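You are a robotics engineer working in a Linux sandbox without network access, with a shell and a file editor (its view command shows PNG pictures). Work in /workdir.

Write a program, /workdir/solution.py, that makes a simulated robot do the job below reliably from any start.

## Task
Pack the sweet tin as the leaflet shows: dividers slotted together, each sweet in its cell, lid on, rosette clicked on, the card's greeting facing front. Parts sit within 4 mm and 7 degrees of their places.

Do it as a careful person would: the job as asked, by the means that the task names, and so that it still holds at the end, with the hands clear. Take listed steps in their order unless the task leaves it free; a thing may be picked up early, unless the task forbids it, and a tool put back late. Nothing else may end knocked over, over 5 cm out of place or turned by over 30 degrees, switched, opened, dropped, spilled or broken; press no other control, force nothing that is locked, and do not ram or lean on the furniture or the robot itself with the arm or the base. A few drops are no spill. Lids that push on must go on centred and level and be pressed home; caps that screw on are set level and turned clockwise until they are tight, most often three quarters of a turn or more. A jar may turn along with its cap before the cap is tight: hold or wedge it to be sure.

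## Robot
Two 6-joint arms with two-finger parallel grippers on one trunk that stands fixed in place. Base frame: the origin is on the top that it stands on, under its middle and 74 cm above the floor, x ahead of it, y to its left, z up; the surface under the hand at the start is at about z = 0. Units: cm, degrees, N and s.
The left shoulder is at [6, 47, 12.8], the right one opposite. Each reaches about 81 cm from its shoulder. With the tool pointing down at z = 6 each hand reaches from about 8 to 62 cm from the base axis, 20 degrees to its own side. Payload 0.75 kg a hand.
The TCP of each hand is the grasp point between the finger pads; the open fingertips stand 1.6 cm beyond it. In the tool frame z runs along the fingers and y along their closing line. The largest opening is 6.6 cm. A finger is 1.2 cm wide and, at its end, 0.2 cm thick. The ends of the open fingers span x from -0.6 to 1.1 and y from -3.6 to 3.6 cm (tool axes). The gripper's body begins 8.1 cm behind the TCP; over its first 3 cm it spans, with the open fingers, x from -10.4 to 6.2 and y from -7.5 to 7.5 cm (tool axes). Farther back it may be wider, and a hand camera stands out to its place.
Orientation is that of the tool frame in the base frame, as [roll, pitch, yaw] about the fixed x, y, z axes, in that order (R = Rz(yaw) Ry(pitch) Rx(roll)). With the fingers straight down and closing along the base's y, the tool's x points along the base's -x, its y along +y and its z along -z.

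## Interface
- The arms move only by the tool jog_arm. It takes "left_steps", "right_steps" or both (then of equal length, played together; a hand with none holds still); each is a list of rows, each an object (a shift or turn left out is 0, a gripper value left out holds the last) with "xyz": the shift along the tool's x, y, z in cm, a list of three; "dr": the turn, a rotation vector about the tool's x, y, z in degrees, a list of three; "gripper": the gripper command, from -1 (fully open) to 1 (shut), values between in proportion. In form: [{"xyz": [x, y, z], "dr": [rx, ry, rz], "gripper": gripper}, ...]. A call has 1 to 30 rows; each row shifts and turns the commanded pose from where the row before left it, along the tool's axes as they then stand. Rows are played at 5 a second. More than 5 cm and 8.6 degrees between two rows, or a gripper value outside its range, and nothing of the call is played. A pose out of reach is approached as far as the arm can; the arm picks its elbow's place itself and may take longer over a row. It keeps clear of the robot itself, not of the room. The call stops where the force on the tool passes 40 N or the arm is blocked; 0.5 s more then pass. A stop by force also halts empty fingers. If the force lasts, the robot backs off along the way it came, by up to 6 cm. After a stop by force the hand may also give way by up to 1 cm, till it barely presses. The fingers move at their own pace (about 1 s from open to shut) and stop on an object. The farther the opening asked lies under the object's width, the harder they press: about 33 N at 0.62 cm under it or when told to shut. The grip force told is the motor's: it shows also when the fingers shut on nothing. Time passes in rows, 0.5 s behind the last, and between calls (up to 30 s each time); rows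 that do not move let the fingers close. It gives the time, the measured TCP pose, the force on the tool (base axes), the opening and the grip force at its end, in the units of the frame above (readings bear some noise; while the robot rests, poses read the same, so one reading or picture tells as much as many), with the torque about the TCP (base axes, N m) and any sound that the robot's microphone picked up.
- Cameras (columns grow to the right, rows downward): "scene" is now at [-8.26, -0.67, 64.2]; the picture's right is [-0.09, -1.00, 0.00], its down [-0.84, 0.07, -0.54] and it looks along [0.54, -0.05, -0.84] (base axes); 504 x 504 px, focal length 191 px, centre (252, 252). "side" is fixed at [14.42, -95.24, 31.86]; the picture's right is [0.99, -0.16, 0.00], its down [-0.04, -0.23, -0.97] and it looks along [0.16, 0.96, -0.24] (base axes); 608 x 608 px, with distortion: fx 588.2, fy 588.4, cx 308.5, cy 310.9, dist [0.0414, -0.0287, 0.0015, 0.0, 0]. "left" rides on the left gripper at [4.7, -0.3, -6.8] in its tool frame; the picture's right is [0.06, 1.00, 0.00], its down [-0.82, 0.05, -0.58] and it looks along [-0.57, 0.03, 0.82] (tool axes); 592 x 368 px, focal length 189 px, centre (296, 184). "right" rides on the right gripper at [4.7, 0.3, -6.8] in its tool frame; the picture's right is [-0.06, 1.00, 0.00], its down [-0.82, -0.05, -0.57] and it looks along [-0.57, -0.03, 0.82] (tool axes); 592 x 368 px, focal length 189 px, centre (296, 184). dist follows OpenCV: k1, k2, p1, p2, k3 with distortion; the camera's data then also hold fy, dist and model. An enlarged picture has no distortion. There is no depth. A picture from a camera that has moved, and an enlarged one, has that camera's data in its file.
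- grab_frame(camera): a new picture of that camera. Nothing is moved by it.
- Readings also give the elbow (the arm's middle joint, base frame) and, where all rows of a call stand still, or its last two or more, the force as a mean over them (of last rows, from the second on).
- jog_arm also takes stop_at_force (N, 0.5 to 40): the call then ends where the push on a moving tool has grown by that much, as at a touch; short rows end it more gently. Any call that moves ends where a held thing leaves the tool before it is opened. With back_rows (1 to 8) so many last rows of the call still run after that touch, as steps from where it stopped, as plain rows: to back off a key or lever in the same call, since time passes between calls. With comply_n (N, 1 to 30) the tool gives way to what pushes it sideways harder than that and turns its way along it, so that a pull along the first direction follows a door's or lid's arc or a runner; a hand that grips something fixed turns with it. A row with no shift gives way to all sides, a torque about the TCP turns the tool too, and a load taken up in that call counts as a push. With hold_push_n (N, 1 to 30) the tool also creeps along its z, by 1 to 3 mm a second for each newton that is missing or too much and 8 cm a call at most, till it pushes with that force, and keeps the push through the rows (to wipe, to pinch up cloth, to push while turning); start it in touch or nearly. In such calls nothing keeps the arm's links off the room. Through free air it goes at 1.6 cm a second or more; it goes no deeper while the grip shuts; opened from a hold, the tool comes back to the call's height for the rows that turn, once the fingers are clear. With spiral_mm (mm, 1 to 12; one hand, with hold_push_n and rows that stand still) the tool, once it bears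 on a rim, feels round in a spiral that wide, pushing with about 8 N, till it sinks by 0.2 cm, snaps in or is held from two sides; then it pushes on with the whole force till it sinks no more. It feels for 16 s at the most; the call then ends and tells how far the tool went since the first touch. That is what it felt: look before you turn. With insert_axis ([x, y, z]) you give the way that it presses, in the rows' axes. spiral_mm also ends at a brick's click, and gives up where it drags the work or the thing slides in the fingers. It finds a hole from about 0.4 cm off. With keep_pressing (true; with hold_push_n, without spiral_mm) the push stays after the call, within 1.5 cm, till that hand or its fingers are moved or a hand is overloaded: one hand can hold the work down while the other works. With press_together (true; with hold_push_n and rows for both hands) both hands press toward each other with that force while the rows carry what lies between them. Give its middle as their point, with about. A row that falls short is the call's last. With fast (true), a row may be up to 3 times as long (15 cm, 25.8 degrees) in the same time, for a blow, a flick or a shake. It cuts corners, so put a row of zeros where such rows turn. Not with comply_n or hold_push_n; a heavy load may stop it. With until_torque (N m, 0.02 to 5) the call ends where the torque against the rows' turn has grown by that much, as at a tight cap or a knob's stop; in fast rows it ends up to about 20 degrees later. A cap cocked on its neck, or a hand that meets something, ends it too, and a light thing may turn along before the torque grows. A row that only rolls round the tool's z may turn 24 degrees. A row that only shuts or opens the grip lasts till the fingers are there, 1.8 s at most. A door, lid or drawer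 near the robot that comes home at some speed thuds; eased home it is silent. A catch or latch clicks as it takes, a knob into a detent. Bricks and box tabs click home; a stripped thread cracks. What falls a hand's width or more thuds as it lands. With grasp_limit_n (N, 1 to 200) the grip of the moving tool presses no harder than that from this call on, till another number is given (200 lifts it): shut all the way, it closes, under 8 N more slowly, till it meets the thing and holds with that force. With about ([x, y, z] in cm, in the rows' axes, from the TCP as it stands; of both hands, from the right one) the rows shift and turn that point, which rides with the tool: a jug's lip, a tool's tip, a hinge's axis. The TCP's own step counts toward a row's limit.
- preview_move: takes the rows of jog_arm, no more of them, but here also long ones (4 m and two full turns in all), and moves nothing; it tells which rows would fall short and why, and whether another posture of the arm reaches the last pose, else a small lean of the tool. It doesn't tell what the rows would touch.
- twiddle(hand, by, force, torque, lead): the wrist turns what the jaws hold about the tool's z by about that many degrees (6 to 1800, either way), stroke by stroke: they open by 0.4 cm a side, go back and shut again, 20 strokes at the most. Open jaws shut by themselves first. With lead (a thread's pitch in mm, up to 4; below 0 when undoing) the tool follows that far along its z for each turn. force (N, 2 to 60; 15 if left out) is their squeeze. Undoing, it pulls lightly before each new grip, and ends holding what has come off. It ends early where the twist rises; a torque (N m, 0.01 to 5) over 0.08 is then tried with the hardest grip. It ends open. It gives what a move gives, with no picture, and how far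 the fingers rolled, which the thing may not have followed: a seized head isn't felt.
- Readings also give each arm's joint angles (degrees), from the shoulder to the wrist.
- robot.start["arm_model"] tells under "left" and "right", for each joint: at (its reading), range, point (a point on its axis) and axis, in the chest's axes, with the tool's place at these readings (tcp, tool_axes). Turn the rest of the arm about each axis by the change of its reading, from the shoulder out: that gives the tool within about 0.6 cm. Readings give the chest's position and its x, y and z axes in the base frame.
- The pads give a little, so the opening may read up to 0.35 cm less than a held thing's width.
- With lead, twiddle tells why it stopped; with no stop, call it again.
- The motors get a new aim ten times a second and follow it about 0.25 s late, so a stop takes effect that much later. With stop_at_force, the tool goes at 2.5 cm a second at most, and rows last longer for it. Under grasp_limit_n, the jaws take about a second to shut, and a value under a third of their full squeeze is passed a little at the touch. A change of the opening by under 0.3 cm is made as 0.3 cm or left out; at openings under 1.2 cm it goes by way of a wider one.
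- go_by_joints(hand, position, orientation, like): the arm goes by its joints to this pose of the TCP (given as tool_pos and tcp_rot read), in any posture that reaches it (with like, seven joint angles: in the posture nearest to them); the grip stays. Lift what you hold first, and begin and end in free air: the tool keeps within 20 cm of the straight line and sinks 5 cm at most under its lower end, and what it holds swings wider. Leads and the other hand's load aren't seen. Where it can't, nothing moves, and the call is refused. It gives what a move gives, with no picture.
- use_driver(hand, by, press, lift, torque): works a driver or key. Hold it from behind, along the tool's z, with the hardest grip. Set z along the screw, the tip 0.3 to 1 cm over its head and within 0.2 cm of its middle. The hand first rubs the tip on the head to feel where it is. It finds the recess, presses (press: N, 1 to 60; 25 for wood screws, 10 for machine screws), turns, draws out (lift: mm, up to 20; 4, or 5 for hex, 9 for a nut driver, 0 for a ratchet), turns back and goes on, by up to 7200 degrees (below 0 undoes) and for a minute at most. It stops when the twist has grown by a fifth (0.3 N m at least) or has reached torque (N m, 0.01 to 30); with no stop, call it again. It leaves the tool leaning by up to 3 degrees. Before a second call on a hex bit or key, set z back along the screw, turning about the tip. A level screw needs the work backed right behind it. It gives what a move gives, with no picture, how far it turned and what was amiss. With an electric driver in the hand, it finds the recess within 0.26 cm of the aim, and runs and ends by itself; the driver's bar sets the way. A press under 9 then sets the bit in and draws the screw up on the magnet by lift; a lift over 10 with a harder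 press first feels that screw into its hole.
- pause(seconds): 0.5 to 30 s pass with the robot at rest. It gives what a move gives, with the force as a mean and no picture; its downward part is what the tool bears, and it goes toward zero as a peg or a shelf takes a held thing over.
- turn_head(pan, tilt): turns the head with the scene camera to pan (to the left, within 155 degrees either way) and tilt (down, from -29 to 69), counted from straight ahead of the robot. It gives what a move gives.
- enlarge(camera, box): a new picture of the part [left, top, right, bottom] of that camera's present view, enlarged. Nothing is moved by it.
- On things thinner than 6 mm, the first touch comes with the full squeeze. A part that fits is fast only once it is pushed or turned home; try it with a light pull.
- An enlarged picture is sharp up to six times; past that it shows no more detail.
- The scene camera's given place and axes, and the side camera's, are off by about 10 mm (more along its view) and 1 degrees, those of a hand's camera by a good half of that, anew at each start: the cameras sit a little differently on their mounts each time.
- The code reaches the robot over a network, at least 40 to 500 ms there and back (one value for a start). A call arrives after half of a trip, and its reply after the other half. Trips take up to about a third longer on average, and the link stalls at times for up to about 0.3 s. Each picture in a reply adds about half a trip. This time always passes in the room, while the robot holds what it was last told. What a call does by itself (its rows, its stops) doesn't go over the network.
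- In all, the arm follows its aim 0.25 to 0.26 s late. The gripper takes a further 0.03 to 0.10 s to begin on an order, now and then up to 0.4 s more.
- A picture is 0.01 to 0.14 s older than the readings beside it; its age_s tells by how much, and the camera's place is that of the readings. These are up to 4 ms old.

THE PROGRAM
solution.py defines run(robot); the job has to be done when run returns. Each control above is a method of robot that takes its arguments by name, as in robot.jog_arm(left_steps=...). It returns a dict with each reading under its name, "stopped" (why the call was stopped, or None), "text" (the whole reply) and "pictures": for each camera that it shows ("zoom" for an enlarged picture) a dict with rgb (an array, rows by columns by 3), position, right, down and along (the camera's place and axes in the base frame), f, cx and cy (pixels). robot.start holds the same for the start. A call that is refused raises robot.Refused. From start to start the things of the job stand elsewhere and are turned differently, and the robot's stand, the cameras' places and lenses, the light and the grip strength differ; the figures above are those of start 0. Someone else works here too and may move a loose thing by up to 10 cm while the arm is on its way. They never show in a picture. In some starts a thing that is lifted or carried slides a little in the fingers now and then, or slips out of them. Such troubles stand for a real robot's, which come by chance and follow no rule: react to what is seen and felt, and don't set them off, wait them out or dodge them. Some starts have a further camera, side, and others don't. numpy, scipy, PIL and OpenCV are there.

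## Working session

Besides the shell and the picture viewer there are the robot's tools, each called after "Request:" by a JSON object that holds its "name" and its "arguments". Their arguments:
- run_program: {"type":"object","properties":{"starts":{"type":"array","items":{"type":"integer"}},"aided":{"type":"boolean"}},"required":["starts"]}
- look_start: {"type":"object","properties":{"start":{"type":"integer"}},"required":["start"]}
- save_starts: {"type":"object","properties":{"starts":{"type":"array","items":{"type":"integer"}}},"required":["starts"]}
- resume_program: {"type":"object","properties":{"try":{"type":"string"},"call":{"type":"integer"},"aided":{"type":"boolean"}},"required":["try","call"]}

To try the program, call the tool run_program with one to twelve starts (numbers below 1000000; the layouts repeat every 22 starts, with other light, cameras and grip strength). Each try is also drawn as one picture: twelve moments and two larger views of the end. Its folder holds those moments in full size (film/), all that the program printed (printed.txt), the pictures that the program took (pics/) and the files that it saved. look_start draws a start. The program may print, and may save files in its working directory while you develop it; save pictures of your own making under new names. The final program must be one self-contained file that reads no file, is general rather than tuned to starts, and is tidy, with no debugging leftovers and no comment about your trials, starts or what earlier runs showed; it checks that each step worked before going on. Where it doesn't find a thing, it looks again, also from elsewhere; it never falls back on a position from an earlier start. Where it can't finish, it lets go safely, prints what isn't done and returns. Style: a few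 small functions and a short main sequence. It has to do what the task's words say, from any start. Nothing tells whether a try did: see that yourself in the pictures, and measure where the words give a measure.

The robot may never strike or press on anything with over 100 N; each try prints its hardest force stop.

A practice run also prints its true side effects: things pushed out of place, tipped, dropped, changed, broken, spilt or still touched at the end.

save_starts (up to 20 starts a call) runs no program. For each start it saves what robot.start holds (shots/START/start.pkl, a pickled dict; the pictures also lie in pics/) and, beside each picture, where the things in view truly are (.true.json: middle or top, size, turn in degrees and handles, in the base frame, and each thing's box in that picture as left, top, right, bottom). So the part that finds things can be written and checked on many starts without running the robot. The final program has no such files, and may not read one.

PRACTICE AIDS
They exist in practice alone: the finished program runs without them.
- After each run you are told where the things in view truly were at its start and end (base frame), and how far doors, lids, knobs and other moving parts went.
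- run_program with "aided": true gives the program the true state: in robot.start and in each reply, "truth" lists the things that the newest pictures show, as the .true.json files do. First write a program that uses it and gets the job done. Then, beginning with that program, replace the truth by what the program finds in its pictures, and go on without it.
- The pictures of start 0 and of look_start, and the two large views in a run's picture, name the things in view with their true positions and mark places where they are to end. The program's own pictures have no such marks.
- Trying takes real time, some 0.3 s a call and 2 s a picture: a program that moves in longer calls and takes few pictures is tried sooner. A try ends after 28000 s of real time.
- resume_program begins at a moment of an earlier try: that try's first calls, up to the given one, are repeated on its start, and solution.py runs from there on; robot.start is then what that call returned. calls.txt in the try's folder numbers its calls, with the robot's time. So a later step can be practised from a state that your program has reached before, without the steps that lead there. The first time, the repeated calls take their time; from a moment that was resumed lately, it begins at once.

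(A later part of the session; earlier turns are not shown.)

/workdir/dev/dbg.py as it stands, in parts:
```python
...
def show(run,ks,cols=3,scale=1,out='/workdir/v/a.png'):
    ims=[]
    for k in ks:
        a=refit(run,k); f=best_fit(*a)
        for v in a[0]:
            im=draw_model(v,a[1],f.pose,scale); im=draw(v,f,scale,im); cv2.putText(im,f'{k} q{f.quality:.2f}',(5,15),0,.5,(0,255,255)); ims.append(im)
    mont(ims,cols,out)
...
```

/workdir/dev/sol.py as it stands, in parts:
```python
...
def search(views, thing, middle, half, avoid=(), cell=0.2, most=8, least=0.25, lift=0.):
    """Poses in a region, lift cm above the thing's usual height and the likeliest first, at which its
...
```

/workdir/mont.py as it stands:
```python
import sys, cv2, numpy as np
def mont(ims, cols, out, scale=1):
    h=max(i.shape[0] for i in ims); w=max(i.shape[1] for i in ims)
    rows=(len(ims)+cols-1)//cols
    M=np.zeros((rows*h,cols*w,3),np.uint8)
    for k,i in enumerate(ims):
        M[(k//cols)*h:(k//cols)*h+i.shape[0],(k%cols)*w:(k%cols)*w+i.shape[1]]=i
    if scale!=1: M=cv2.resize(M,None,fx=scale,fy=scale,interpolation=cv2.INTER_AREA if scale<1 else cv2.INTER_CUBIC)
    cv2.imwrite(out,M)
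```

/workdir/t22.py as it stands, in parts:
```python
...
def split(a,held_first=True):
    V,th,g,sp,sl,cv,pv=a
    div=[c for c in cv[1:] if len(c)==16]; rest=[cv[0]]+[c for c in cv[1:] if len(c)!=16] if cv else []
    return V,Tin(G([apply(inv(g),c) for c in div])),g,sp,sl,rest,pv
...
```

```bash
cd /workdir && python - <<'E'
import glob,re,collections
tot=collections.Counter()
for f in sorted(glob.glob('runs/03[4-9]*/printed.txt')+glob.glob('runs/04*/printed.txt')):
    name=None; ev=[]
    for l in open(f):
        if l.startswith('plan'):
            n=re.match(r'plan (.*?) (left|right)',l)[1]
            if name is None: name=n; ev=[]
            ev.append('P')
        if l.startswith('down'): ev.append('d%.1f'%float(re.search(r'\[(.*?)\]',l)[1].split()[2]))
        if l.startswith('stage 0') and ev and ev[-1][0]=='d': ev.append('RETRY')
        if l.startswith('STATE') and name:
            if 'divider' in name or name in('lid','card','rosette'):
                tot[name]+=1
                if 'RETRY' in ev or ev.count('P')>1 and ev[1]!='P': print(f[5:-12],l.split()[1],name,' '.join(ev)[:200]); tot[name+' retry']+=1
            name=None
print(tot)
E
python - <<'E'
import sys; sys.path.insert(0,'/workdir/dev')
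from dbg import *
show('049_start128',[101,103,125],3,1)
E
```

```text
035_start22 s3 short divider P P d1.8 d1.1 RETRY d1.5 d0.7 RETRY d1.6 d0.1
035_start22 s4 short divider P d1.7 d1.0 RETRY d1.7 d0.9 RETRY d1.5 d0.0
036_start0 s3 short divider P d1.4 d1.0 RETRY d1.6 d0.1
036_start1 s4 short divider P d1.5 d1.1 RETRY d2.0 RETRY d1.4 d0.2
036_start40 s4 short divider P d1.5 d1.1 RETRY d1.5 d1.1 RETRY d1.6 d0.1
037_start57 s3 short divider P d1.5 d1.1 RETRY d1.4 d0.8 RETRY d1.8 d0.4
038_start48 s1 long divider P d1.4 d0.7 RETRY d2.8 RETRY d1.5 d0.1
038_start53 s2 long divider P d1.6 d0.7 RETRY d1.5 d0.6 RETRY d1.5 d0.6 RETRY d1.6 d0.5
039_start70 s1 long divider P d1.6 d0.9 RETRY d1.6 d0.8 RETRY d1.5 d0.4
039_start70 s2 long divider P d1.6 d0.9 RETRY d1.6 d0.7 RETRY d1.5 d0.3
039_start70 s3 short divider P d1.7 d1.1 RETRY d1.5 d1.1 RETRY d1.5 d0.6 RETRY d1.1 d0.1
039_start75 s3 short divider P d1.4 d1.1 RETRY d1.6 d1.2 RETRY d1.6 d0.3
039_start75 s4 short divider P d1.4 d1.2 RETRY d1.9 d1.0 RETRY d1.5 d1.1 RETRY d1.7 d0.4
040_start71 s5 short divider P d1.5 d1.0 RETRY d1.6 d1.2 RETRY d1.5 d0.1
040_start91 s18 lid P d0.5 P d0.3
041_start83 s3 short divider P d1.4 d1.4 RETRY d1.7 d1.3 RETRY d1.5 d0.2
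041_start83 s5 short divider P d1.4 d1.2 RETRY d1.6 d1.1 RETRY d1.6 d0.0
041_start88 s3 short divider P d1.7 d0.9 RETRY d1.6 d1.2 RETRY d1.5 d0.7
041_start88 s20 card P d0.1 P d0.3
041_start89 s3 short divider P d1.8 d1.0 RETRY d1.5 d1.0 RETRY d1.4 d0.2
041_start89 s4 short divider P d1.6 d0.8 RETRY d1.5 d0.7
044_start106 s3 short divider P d1.7 d1.1 RETRY d1.4 d1.1 RETRY d1.4 d0.2
047_start107 s5 short divider P d1.4 d0.9 RETRY d1.6 d1.0 RETRY d1.6 d0.0
047_start109 s4 short divider P d1.4 d0.9 RETRY d1.3 d0.8
047_start111 s5 short divider P d1.5 d0.9 RETRY d1.7 d1.0 RETRY d1.4 d0.1
047_start112 s5 short divider P d1.4 d1.1 RETRY d1.6 d1.2 RETRY d1.5 d0.0
047_start112 s20 card P d0.1 P d0.1
047_start114 s3 short divider P d1.5 d1.0 RETRY d1.7 d0.1
047_start114 s4 short divider P d1.6 d0.9 RETRY d1.3 d1.1 RETRY d1.6 d0.1
047_start114 s19 rosette P d0.7 RETRY d0.1
048_start116 s3 short divider P d1.6 d1.2 RETRY d1.4 d1.1 RETRY d1.7 d0.3
048_start118 s5 short divider P d1.5 d1.0 RETRY d1.6 d1.1 RETRY d1.5 d0.1
048_start121 s3 short divider P d1.3 d1.1 RETRY d1.5 d1.1 RETRY d1.6 d0.1
049_start118 s3 short divider P d1.7 d1.0 RETRY d1.4 d1.2 RETRY d1.3 d0.2
049_start118 s4 short divider P d1.4 d0.8 RETRY d1.5 d1.1 RETRY d1.5 d0.5
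049_start127 s3 short divider P d1.6 d1.0 RETRY d1.4 d1.1 RETRY d1.5 d0.1
049_start127 s5 short divider P d1.4 d0.9 RETRY d1.4 d1.0 RETRY d1.5 d0.0
049_start128 s3 short divider P d1.3 d1.1 RETRY d1.5 d1.1 RETRY d1.5 d0.1
049_start128 s4 short divider P d1.5 d1.2 RETRY d2.1 RETRY d1.6 d0.7 P d1.9 d1.3 RETRY d1.5 d1.1 RETRY d1.6 d1.0 RETRY d2.0 d0.9 RETRY d2.1 RETRY d1.9 d0.8 P d1.6 d0.2
049_start128 s5 short divider P d2.4 RETRY d1.7 d0.6
Counter({'short divider': 169, 'long divider': 115, 'lid': 36, 'rosette': 35, 'card': 33, 'short divider retry': 32, 'long divider retry': 4, 'card retry': 2, 'lid retry': 1, 'rosette retry': 1})
```

View /workdir/v/a.png

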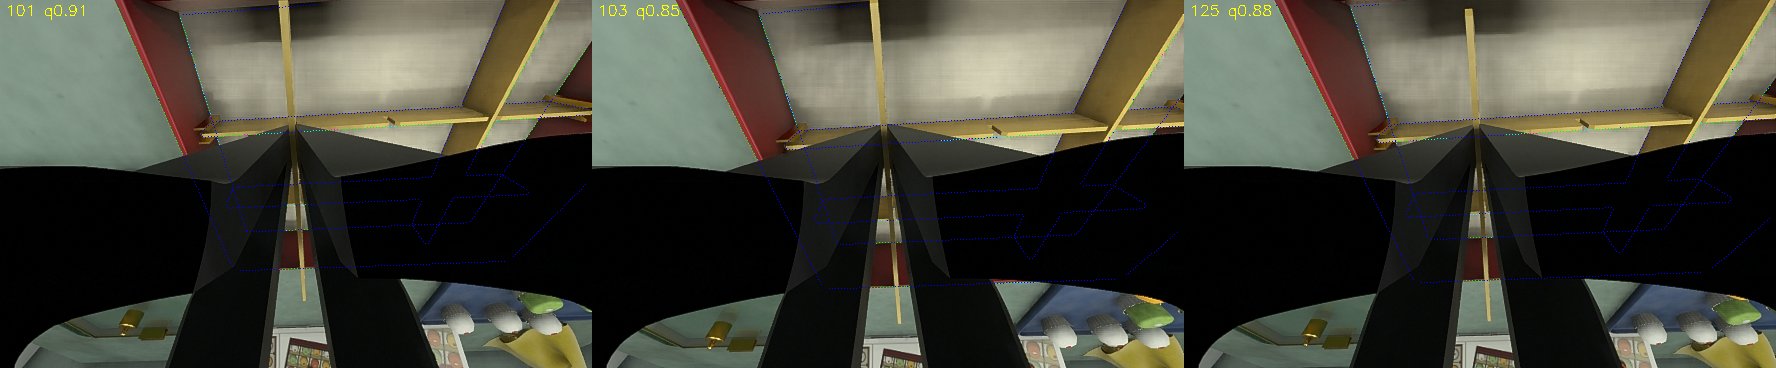

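```bash
cd /workdir; ls; wc -l src/*.py; cat dev/exp.py; cat ev.sh
```

```text
__pycache__
build.py
cal.pkl
calls.py
case100.pkl
case100.py
dev
divstat.py
drift.py
e1.py
ev.sh
final.py
lie2.py
lietest.py
mont.py
mos.pkl
pics
plot.py
runs
scan.py
shim.py
shots
solution.py
src
src_036
src_038
start0
sub.py
sw.py
t1.py
t10.py
t11.py
t12.py
t13.py
t14.py
t15.py
t16.py
t17.py
t18.py
t19.py
t2.py
t20.py
t21.py
t22.py
t23.py
t3.py
t4.py
t5.py
t6.py
t7.py
t8.py
t9.py
trimstat.py
v
   62 src/a_geometry.py
  240 src/b_arm.py
  289 src/c_vision.py
  319 src/d_things.py
   82 src/e_cameras.py
  355 src/f_bench.py
  116 src/fb_strays.py
  218 src/g_job.py
 1681 total
from dbg import *
import re
def inject(robot,p):
    rng=np.random.default_rng(int(abs(robot.start['left_tool_pos'][0]*1000+robot.start['right_tool_pos'][1]*100))+len(robot.start['text']))
    carry=sol.carry; done=set()
    def new(bench,errand):
        arm=errand.arm; k=len(bench.packed)
        if not isinstance(errand.thing,Sweet) or k in done or rng.random()>p:
            done.add(k); return carry(bench,errand)
        done.add(k); arm.rise(2.,.7)
        for _ in range(50):
            xy=apply(bench.tin,[rng.uniform(-11,11),rng.uniform(-8,8),0]) if rng.random()<.65 else errand.source[:3,3]+rng.uniform(.1,.7)*((bench.tin@errand.goal)[:3,3]-errand.source[:3,3])
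            T=pose(xy[0],xy[1],6.3,rz=heading(arm.tool@pose(rz=90))-90)@pose(ry=rng.uniform(-25,20),rx=rng.uniform(-10,10))@pose(rz=90-heading(arm.tool@pose(rz=90)))@pose(*-(arm.tool@arm.load)[:3,3])@arm.tool
            if arm.joints_for(T) is not None: break
        arm.travel(T,10); print('INJECT drop',errand.thing.name,xy.round(1))
        arm.load=None; arm.grip(5.)
        raise Trouble('injected drop')
    sol.carry=new
def keep_lies():
    lie=sol.lie; n=[0]
    def new(views,sweet,near,floor,things):
        os.makedirs('fits',exist_ok=True); K=[keep(v) for v in views]; r=lie(views,sweet,near,floor,things)
        if len(views)>1 or r[1]>1:
            TR['n']+=1; pickle.dump((K,sweet.name,r[0],near,floor,[(t.name,T) for t,T in things],r[1]),open(f"fits/{TR['n']}.pkl",'wb')); print(f"  #{TR['n']} lie {len(views)} {r[1]:.1f}")
        return r
    sol.lie=new
def main(robot):
    trace(); checkpoints(robot); keep_lies()
    sol.run(robot)
    print('-'*2400)
for d in runs/$1_start*; do echo == $d; grep -h 'INJECT\|^stray\|^stand up\|^took stray\|TROUBLE\|^STATE\|lie 3\|^Not done\|Error' $d/printed.txt | grep -v 'injected drop' | sed 's/ call.*//; s/STATE //; s/TROUBLE/!/; s/the left arm fell short: //; s/; the commanded.*//; s/(left hand): //; s/carrot barfi/R/; s/besan laddoo/Y/; s/pista peda/G/; s/coconut laddoo/W/; s/ lie 3.*//; s/INJECT drop/DROP/; s/^took stray \([0-9.]*\).*/took \1/; s/^\(stray.*\) \[.*\] \(.*\)$/\1 \2/; s/  */ /g' | cut -c1-100 | uniq | tr '\n' '|' | cut -c1-${2:-1500}; echo; done
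```

```bash
cd /workdir; cat src/g_job.py
```

```text
# ---------------------------------------------------------------- getting ready

FAR_STATIONS = [(-12, 8, 14, -50, 0), (-8, 8, 13, -90, 0), (-10, 14, 12, -60, 0)]
STATIONS = [(0, 6, 12, -90, 0), (2, 12, 15, -100, -10), (-4, 5, 11, 0, 0), (0, -2, 12, 60, 20), (6, 6, 11, -160, 10),
            (0, 18, 13, -80, 0)]


def calibrate(bench, arm, stations):
    """Learns the arm's camera mount and joint offsets by looking at the tin from stations; gives the views."""
    (x, y), s, mounts, sightings, views = bench.tin[:2, 3], arm.sign, [], [], []
    bench.park(but=arm)
    arm.grip(FULL_OPENING)
    for dx, dy, z, yaw, tilt in stations:
        T = hand(x + dx, y + dy * s, z, yaw * s, tilt)
        if arm.reaches(T):
            arm.travel(T, 9)
            view = arm.camera.look()
            views.append(view)
            mounts += [mount for mount in [fit_mount(arm, view)] if mount is not None]
            fit = Fit([view], TIN, bench.tin, FREE, 1.5 if sightings else 3.)
            if mounts and fit.quality > 0.6:
                arm.camera.balance(view, fit.pose)
                sightings.append((arm.q, inv(view.place) @ fit.pose, fit.doubt))
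                view.place = bench.tin @ inv(fit.pose) @ view.place
                misses = fit_joint_offsets(arm, np.median(mounts, 0), bench.tin, sightings)
    if len(sightings) < 0.6 * len(views) or not views or np.std(misses) > 2.5:
        raise Trouble('the %s hand does not see the tin where it should be' % arm.side)
    print('calibrated', arm.side, len(sightings), np.std(misses).round(2), arm.offsets.round(2), twist(arm.base).round(2), len(mounts), np.median(mounts, 0), np.ptp(mounts, axis=0)[:3])  #D
    return views


def find_berth(bench):
    """A free place for the tin, square to the robot, where both hands reach all over it."""
    taken, quarters = bench.clutter(), round(heading(bench.tin) / 90)
    places = [pose(20 if quarters % 2 else 22, y, rz=90 * quarters) for y in np.arange(-8, 10, 0.2)]
    return max(places, key=lambda T: TIN.beyond(apply(inv(T), taken)).min(initial=1.) - 0.05 * abs(T[1, 3] - 2 * (quarters % 2 == 0)))


def wall_grasp(bench, goal):
    """A free hand and its grasp on a wall of the tin, by which it can slide the tin to goal."""
    walls = [pose(rz=90 * k) @ pose(x=(TIN.extent[k % 2] - TIN.wall) / 2) for k in range(4)]
    grasps = [wall @ hand(0, 0, TIN.height + 0.4, yaw) for wall in walls for yaw in (-90, 90)]
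    options = [(arm.effort(bench.tin @ G) + arm.effort(goal @ G) + 0.1 * (bench.tin @ G)[0, 3], arm, G)
               for arm in bench.arms if arm.load is None for G in grasps]
    for cost, arm, grasp in sorted(options, key=lambda option: option[0]):
        arm.grip(TIN.opening)
        if cost < 100 and arm.reaches(raised(bench.tin @ grasp, 4), bench.tin @ grasp, goal @ grasp):
            return arm, grasp
    return None, None


def draw_tin_near(bench):
    """Where the tin stands off its berth, a free hand takes it by a wall and slides it there."""
    goal = find_berth(bench)
    print('tin', twist(bench.tin), 'berth', twist(goal))  #D
    if bench.closed or apart(TIN, bench.tin, goal) < 3:
        return
    arm, grasp = wall_grasp(bench, goal)
    if arm is None:
        return
    if not bench.ready:
        calibrate(bench, arm, FAR_STATIONS)
    take(bench, arm, TIN, bench.tin, grasp)
    arm.load, start = None, on_table(arm.tool @ inv(grasp))
    for share in (0.3, 0.65, 1):
        arm.move(start @ pose(*share * twist(inv(start) @ goal)) @ grasp, 1.5, 0.3 if share == 1 else None)
    let_go(arm, TIN)
    bench.locate_tin()


def get_ready(bench):
    """Brings the tin within reach, tunes both arms by it and finds its front."""
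    bench.locate_tin()
    bench.survey()
    draw_tin_near(bench)
    before = bench.tin
    views = [view for arm in bench.arms for view in calibrate(bench, arm, STATIONS)] + [bench.locate_tin()]
    if apart(TIN, before, bench.tin) > 0.5:
        raise Trouble('the tin has moved')
    bench.tin, bench.ready = right_way_round(views, TIN, bench.tin), True
    print('ready', twist(bench.tin))  #D


# ---------------------------------------------------------------- the job

CHART = ['RGWR', 'YRYG', 'WYGW']
FILLING = ([(LONG, pose(0, y, TIN.floor)) for y in (2.75, -2.75)]
           + [(SHORT, pose(x, 0, TIN.floor, rz=90)) for x in (-5.5, 5.5, 0)]
           + [(sweet, pose(5.5 * c - 8.25, 5.5 - 5.5 * r, TIN.floor))
              for letter, sweet in SWEETS.items() for r in range(3) for c in range(4) if CHART[r][c] == letter])
STEPS = FILLING + [(LID, pose(z=LID.seat)), (ROSETTE, pose(z=LID.seat + LID.knob)),
                   (CARD, pose(0, LID.slot, LID.seat + LID.plate))]


def remaining(bench, steps=STEPS):
    return [(thing, place) for thing, place in steps if all(norm((place - P)[:3, 3]) > 0.1 for _, P in bench.packed)]


def seated(thing, goal, found):
    miss = twist(inv(goal) @ found)
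    return norm(miss[:2]) < thing.leeway and miss[2] < 0.35 and norm(miss[3:]) < 4


def sources(bench, thing):
    """Where to fetch such a thing from; one that has strayed into the tin comes first."""
    needed = sum(other is thing for other, _ in remaining(bench))
    for look in (bench.survey, bench.tour):
        if len(bench.find(thing)) < needed:
            look()
            bench.find(thing)
            bench.seek(thing)
        for _ in range(4):
            if len(bench.find(thing)) >= needed or not isinstance(thing, Sweet) or not recover(bench, thing):
                break
    for views, lift in product((bench.views, bench.tiles), thing.perches):
        if not bench.find(thing):
            bench.views = views
            bench.seek(thing, lift, 5 * thing.oblong)
    found = bench.find(thing)
    if len(found) < needed and bench.errand and bench.errand.arrived:
        raise Trouble('a %s has gone astray' % thing.name)
    return [T for T in found if bench.holds(T)] or found


def install(bench, thing, place):
    """Brings one thing to its place, going on from wherever an earlier go was broken off."""
    for _ in range(4):
        errand = bench.errand
        if errand is None or errand.arm.load is None:
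            found = inspect(bench, errand) if errand and errand.arrived else None
            if found is not None and seated(thing, errand.goal, found) and thing.sound in errand.arm.heard:
                bench.packed.append((thing, errand.goal))
                bench.errand, bench.tried = None, []
                return
            errand = bench.errand = plan(bench, thing, sources(bench, thing) if found is None else [bench.tin @ found], place)
            errand.arrived = found is not None
            bench.loose[thing] = [T for T in bench.find(thing) if norm((T - errand.source)[:2, 3]) > 1]
            bench.views = []
            take(bench, errand.arm, thing, errand.source, errand.grasp)
        put(bench, errand)
    raise Trouble('the %s does not sit right' % thing.name)


def recheck(bench):
    """Looks over the filled tin, and takes the sweets off the record that no longer sit in their places."""
    view = bench.locate_tin()
    for sweet, goal in those(Sweet, bench.packed):
        found = Fit([view], sweet, bench.tin @ goal, sweet.rest, 0.8).pose
        print('recheck', sweet.name, sweet.stands([view], found), twist(inv(bench.tin @ goal) @ found)[:3])  #D
        if not (sweet.stands([view], found) and seated(sweet, bench.tin @ goal, found)):
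            found = inspect(bench, plan(bench, sweet, [bench.tin @ goal], goal))
            if found is None or not seated(sweet, goal, found):
                bench.packed = [(thing, place) for thing, place in bench.packed if place is not goal]


def put_back(bench):
    """Sets down what a hand still holds where it was taken from."""
    errand = bench.errand
    if errand and errand.arm.load is not None:
        arm, T = errand.arm, errand.source @ inv(errand.arm.load)
        arm.travel(raised(T, 6), 9)
        with suppress(Trouble):
            arm.move(T, 0.6)
        let_go(arm, errand.thing)


def draw_back(bench):
    """Takes both hands up and out of the way; a hand that holds something keeps it."""
    for arm in bench.arms:
        arm.forget()
        if arm.tool[2, 3] < 12:
            if arm.load is None:
                arm.grip(min(arm.opening + 0.8, FULL_OPENING))
            arm.rise(12 - arm.tool[2, 3])
    bench.park()


def persist(bench, step, *details):
    """Does a step; after any trouble, draws back, takes stock and tries again."""
    for go in range(8):
        try:
            if go:
                draw_back(bench)
            if go and bench.ready:
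                with suppress(Trouble):
                    bench.locate_tin()
                bench.survey()
                draw_tin_near(bench)
            return step(bench, *details)
        except (Trouble, bench.robot.Refused) as error:
            print('TROUBLE', error)  #D
            trouble = error
    raise Trouble(trouble)


def pack(bench, steps):
    for thing, place in remaining(bench, steps):
        persist(bench, install, thing, place)


def run(robot):
    bench = Bench(robot)
    try:
        persist(bench, get_ready)
        pack(bench, FILLING)
        persist(bench, recheck)
        pack(bench, STEPS)
    except Trouble as trouble:
        print('Not done, as %s: %s' % (trouble, ', '.join(thing.name for thing, _ in remaining(bench))))
    for step in (put_back, draw_back, draw_back):
        with suppress(Trouble, robot.Refused):
            step(bench)


def said(arm):  #D
    return [l for l in arm.reply['text'].split('\n') if not l.startswith(('left_', 'right_', 'time', 'chest', 'head'))]  #D
```

```bash
cd /workdir; cat src/b_arm.py
```

```text
# ---------------------------------------------------------------- arms

JOINTS = [0, 1, 3, 4, 5, 6]
MOUNTS = {'left': pose(4.71, -0.28, -6.85, -28.088, -26.431, 83.65),
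          'right': pose(4.71, 0.28, -6.85, -26.87, -28.525, 90.236)}
FULL_OPENING, MOST_TRIM = 6.6, np.array([0.6, 1., 1.1, 0.6, 0.8, 0.6])


def row(step):
    return {'xyz': step[:3].tolist(), 'dr': step[3:].tolist()}


class Arm:
    """One arm: kinematics with learnt joint offsets, and moves that make up for joint friction."""

    def __init__(self, robot, side):
        self.robot, self.side, self.reply = robot, side, robot.start
        model, chest = robot.start['arm_model'][side], np.array(robot.start['chest position'])
        self.zero = np.array(model['at'])[JOINTS]
        self.limits = np.array(model['range'])[JOINTS]
        self.pivots = np.array(model['point'])[JOINTS] + chest
        self.axes = np.array(model['axis'])[JOINTS]
        self.axes /= norm(self.axes, axis=1)[:, None]
        self.tool_at_zero = frame(model['tcp'] + chest, np.transpose(model['tool_axes']))
        self.shoulder, self.sign = self.pivots[1], np.sign(self.pivots[1, 1])
        self.base, self.offsets, self.mount = np.eye(4), np.zeros(6), MOUNTS[side]
        self.lag_trim, self.camera = np.zeros((3, 6)), Camera(robot, self)
        self.q, self.command, self.load, self.heard = self.zero, None, None, ''
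        self.take(robot.start)
        self.last_held = 0., self.tool[:3, 3]

    def forward(self, q):
        """Tool pose and Jacobian for joint angles q."""
        T, axes, pivots = np.eye(4), [], []
        for axis, pivot, turn in zip(self.axes, self.pivots, q - self.zero):
            axes.append(T[:3, :3] @ axis)
            pivots.append(apply(T, pivot))
            link = pose(0, 0, 0, *axis * turn)
            link[:3, 3] = pivot - link[:3, :3] @ pivot
            T = T @ link
        T = T @ self.tool_at_zero
        return T, np.vstack([np.radians(np.cross(axes, T[:3, 3] - pivots)).T, np.transpose(axes)])

    def inverse(self, T, q):
        """Joint angles near q for the tool pose T; None where there are none."""
        for _ in range(25):
            now, J = self.forward(q)
            error = np.r_[T[:3, 3] - now[:3, 3], twist(T @ inv(now))[3:]]
            if abs(error).max() < 2e-3:
                return q
            step = np.linalg.solve(J.T @ J + 1e-5 * np.eye(6), J.T @ error)
            q = q + step * min(1, 20 / abs(step).max())
        return None

    def true_pose(self, q):
        return self.base @ self.forward(q + self.offsets)[0]

    @property
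    def tool(self):
        return self.true_pose(self.q)

    def joints_for(self, T):
        """Joint readings that put the tool at T, with the elbow up; None if out of reach."""
        T = inv(self.base) @ T
        wrist = apply(T, [0, 0, -20]) - self.shoulder
        if norm(wrist) > 59.8:
            return None
        bearing = np.degrees(np.arctan2(wrist[1], wrist[0]))
        roll = wrap(heading(T @ pose(rz=90)) - 90 - bearing)
        sense = np.sign(self.axes[0, 2])
        q = self.inverse(T, np.array([sense * bearing, 15, 70, 0, 95, -sense * roll]))
        if q is None:
            return None
        q = q - self.offsets
        q[5] = wrap(q[5])
        return q if (q > self.limits[:, 0] + 3).all() and (q < self.limits[:, 1] - 3).all() else None

    def effort(self, T):
        """How awkward the pose T is for this arm: about 0 at ease, 100 and more out of reach."""
        stretch = norm(apply(inv(self.base) @ T, [0, 0, -20]) - self.shoulder)
        out = T[:2, 3] - self.shoulder[:2]
        turn = abs(wrap(heading(T @ pose(rz=90)) - 90 - np.degrees(np.arctan2(out[1], out[0]))))
        return (100 * (stretch > 59.5 or turn > 165) + 0.5 * max(0, stretch - 56) + turn / 360
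                + turn / 30 * (norm(out) < 19))

    def reaches(self, *poses):
        """Whether the hand, open as it is, can pass through these poses without meeting the robot itself."""
        goals = [self.joints_for(T) for T in (*poses, raised(poses[-1], -0.5))]
        if any(q is None for q in goals):
            return False
        self.anchor()
        path = self.route(goals[0], 12) + goals[1:]
        commands = [self.command] + [self.forward(q + self.lag(q, np.zeros(6, int)))[0] for q in path]
        rows = [row(twist(inv(A) @ B)) for A, B in zip(commands, commands[1:])]
        return 'fall short' not in self.robot.preview_move(**{self.side + '_steps': rows})['text']

    def lag(self, q, ways):
        """How far the command has to lead each joint that moves in its way (-1, 0 or 1)."""
        reach = norm(self.forward(q)[0][:2, 3] - self.shoulder[:2])
        sag = np.array([0, -0.35 - 0.021 * reach, -0.4, 0, 0, 0])
        friction = np.array([0.13, 0.5 + 0.011 * reach, 0.45, 0.2, 0.22, 0.2])
        trim = np.where(ways == 0, self.lag_trim[[1, -1]].mean(0), self.lag_trim[ways, range(6)])
        return sag + ways * friction + trim

    def take(self, reply):
        """Keeps the readings of a reply."""
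        self.reply, self.heard = reply, self.heard + str(reply.get('heard') or '')
        read = frame(reply[self.side + '_tool_pos'],
                     Rotation.from_euler('xyz', reply[self.side + '_tcp_rot'], degrees=True).as_matrix())
        coarse = np.array(reply[self.side + '_joint angles'])[JOINTS]
        fine = self.inverse(read, coarse)
        self.q = coarse if fine is None else fine
        self.opening = reply[self.side + '_grip_width']

    def jog(self, rows, **options):
        self.take(self.robot.jog_arm(**{self.side + '_steps': rows}, **options))
        stopped = self.reply['stopped']
        if self.load is not None:
            self.last_held = self.reply['time'], self.tool[:3, 3]
        if stopped or 'out of reach' in self.reply['text']:
            self.command = None
            if stopped and 'left the tool' in stopped:
                self.load = None
            raise Trouble('the %s arm fell short: %s' % (self.side, stopped or 'out of reach'))

    def forget(self):
        """Drops the reckoned command and the trims: both go astray where the hand is held back."""
        self.command, self.lag_trim = None, np.zeros((3, 6))

    def anchor(self):
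        """Where the commanded pose is not known, commands the one at which the hand rests."""
        if self.command is not None:
            return
        T = self.forward(self.q + self.lag(self.q, np.zeros(6, int)))[0]
        angles = Rotation.from_matrix(T[:3, :3]).as_euler('xyz', degrees=True)
        self.take(self.robot.go_by_joints(hand=self.side, position=T[:3, 3].tolist(), orientation=angles.tolist(),
                                          like=list(self.reply[self.side + '_joint angles'])))
        self.command = T

    def play(self, path):
        """Runs through these joint angles and leaves no joint pulling; gives each joint's last way."""
        self.anchor()
        ways, mark, commands = np.zeros(6, int), self.q, []
        for q in path:
            moved = abs(q - mark) > 0.025
            ways, mark = np.where(moved, np.sign(q - mark), ways).astype(int), np.where(moved, q, mark)
            commands.append(self.forward(q + self.lag(q, ways))[0])
        commands += commands[-1:] * 3 + [self.forward(path[-1] + self.lag(path[-1], 0 * ways))[0]]
        rows = []
        for T in commands:
            step = twist(inv(self.command) @ T)
            parts = int(max(norm(step[:3]) / 4.9, norm(step[3:]) / 8.4)) + 1
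            for k in range(parts, 0, -1):
                part = twist(inv(self.command) @ T) / k
                rows.append(row(part))
                self.command = self.command @ pose(*part)
        for first in range(0, len(rows), 30):
            self.jog(rows[first:first + 30])
        return ways

    def route(self, goal, pace):
        """Joint angles along a sweep round the shoulder to goal, at most pace cm a row."""
        ends = [self.true_pose(q)[:3, 3] - self.shoulder for q in (self.q, goal)]
        polar = np.array([[norm(p[:2]), np.arctan2(p[1], p[0]), p[2]] for p in ends])
        rows = int(1.3 * max(norm(ends[1] - ends[0]) / pace, abs(goal - self.q)[3:].max() / 2 / pace)) + 1
        path = []
        for t in np.arange(1, rows) / rows:
            t -= 0.3 * np.sin(2 * np.pi * t) / (2 * np.pi)
            q = self.q + t * (goal - self.q)
            radius, bearing, height = polar[0] + t * (polar[1] - polar[0])
            T = self.true_pose(q)
            T[:3, 3] = self.shoulder + [radius * np.cos(bearing), radius * np.sin(bearing), height]
            exact = self.inverse(inv(self.base) @ T, q + self.offsets)
            path.append(q if exact is None else exact - self.offsets)
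        return path + [goal]

    def move(self, T, pace=4., within=None, tries=5):
        """Goes to T; with within (cm), corrects until it is that near or bears on something."""
        goal = self.joints_for(T)
        if goal is None:
            raise Trouble('the %s hand cannot reach %s' % (self.side, T[:3, 3].round(1)))
        ways = self.play(self.route(goal, pace))
        for _ in range(tries if within else 0):
            if self.reply[self.side + '_ft_force'][2] > 5 and (self.tool - T)[2, 3] > 0.1:
                break
            trim = self.lag_trim[ways, range(6)]
            change = np.clip(0.5 * (goal - self.q), np.minimum(-0.2, -trim), np.maximum(0.2, -trim))
            self.lag_trim[ways, range(6)] = np.clip(trim + change, -MOST_TRIM, MOST_TRIM)
            miss = twist(inv(T) @ self.tool)
            if max(norm(miss[:3]), norm(miss[3:]) / 5) < within:
                break
            ways = self.play([goal])
        short = norm((self.tool - T)[:3, 3])
        if short > (0.45 if within else 1.5):
            print('short', short.round(2))  #D
            self.forget()
        if short > 1.5:
            raise Trouble('something is in the way of the %s hand' % self.side)

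    def drawn_in(self, T):
        """The pose T; at full stretch, as much nearer to the shoulder as it takes to reach it."""
        for _ in range(15):
            if self.joints_for(raised(T, 0.5)) is None:
                T = pose(*0.01 * (self.shoulder - T[:3, 3])[:2]) @ T
        return T

    def rise(self, height, pace=1.):
        """Goes up, also where the commanded pose is not known."""
        T = self.drawn_in(raised(self.tool, height))
        if self.command is None:
            rows = int(height / pace) + 1
            self.jog([row(np.r_[(inv(self.tool) @ raised(T, 0.5))[:3, 3] / rows, 0, 0, 0])] * rows)
        else:
            self.move(T, pace)

    def press(self, force):
        """Pushes straight down with that force."""
        self.command = None
        self.take(self.robot.jog_arm(**{self.side + '_steps': [{}] * 15}, hold_push_n=force))
        self.anchor()

    def travel(self, T, height):
        """Goes to T with the TCP at least that high on the way, and gently if it holds something."""
        if self.tool[2, 3] < height - 0.5 and norm((self.tool - T)[:2, 3]) > 2:
            self.rise(height - self.tool[2, 3], 2.)
        self.move(T, 4. if self.load is None else 2.)

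    def park(self):
        x, y, z = (26, 40, 22) if self.load is None else (28, 36, 12)
        T = hand(x, y * self.sign, z, -20 * self.sign)
        if norm((self.tool - T)[:3, 3]) > 4:
            self.travel(T, 8)

    def grip(self, opening, force=200):
        """Sets the opening (0 shuts on whatever is between the fingers) and gives what it reads."""
        if opening == 0 or abs(opening - self.opening) > 0.15:
            self.jog([{'gripper': float(1 - 2 * opening / FULL_OPENING)}, {}], grasp_limit_n=force)
        return self.opening
```

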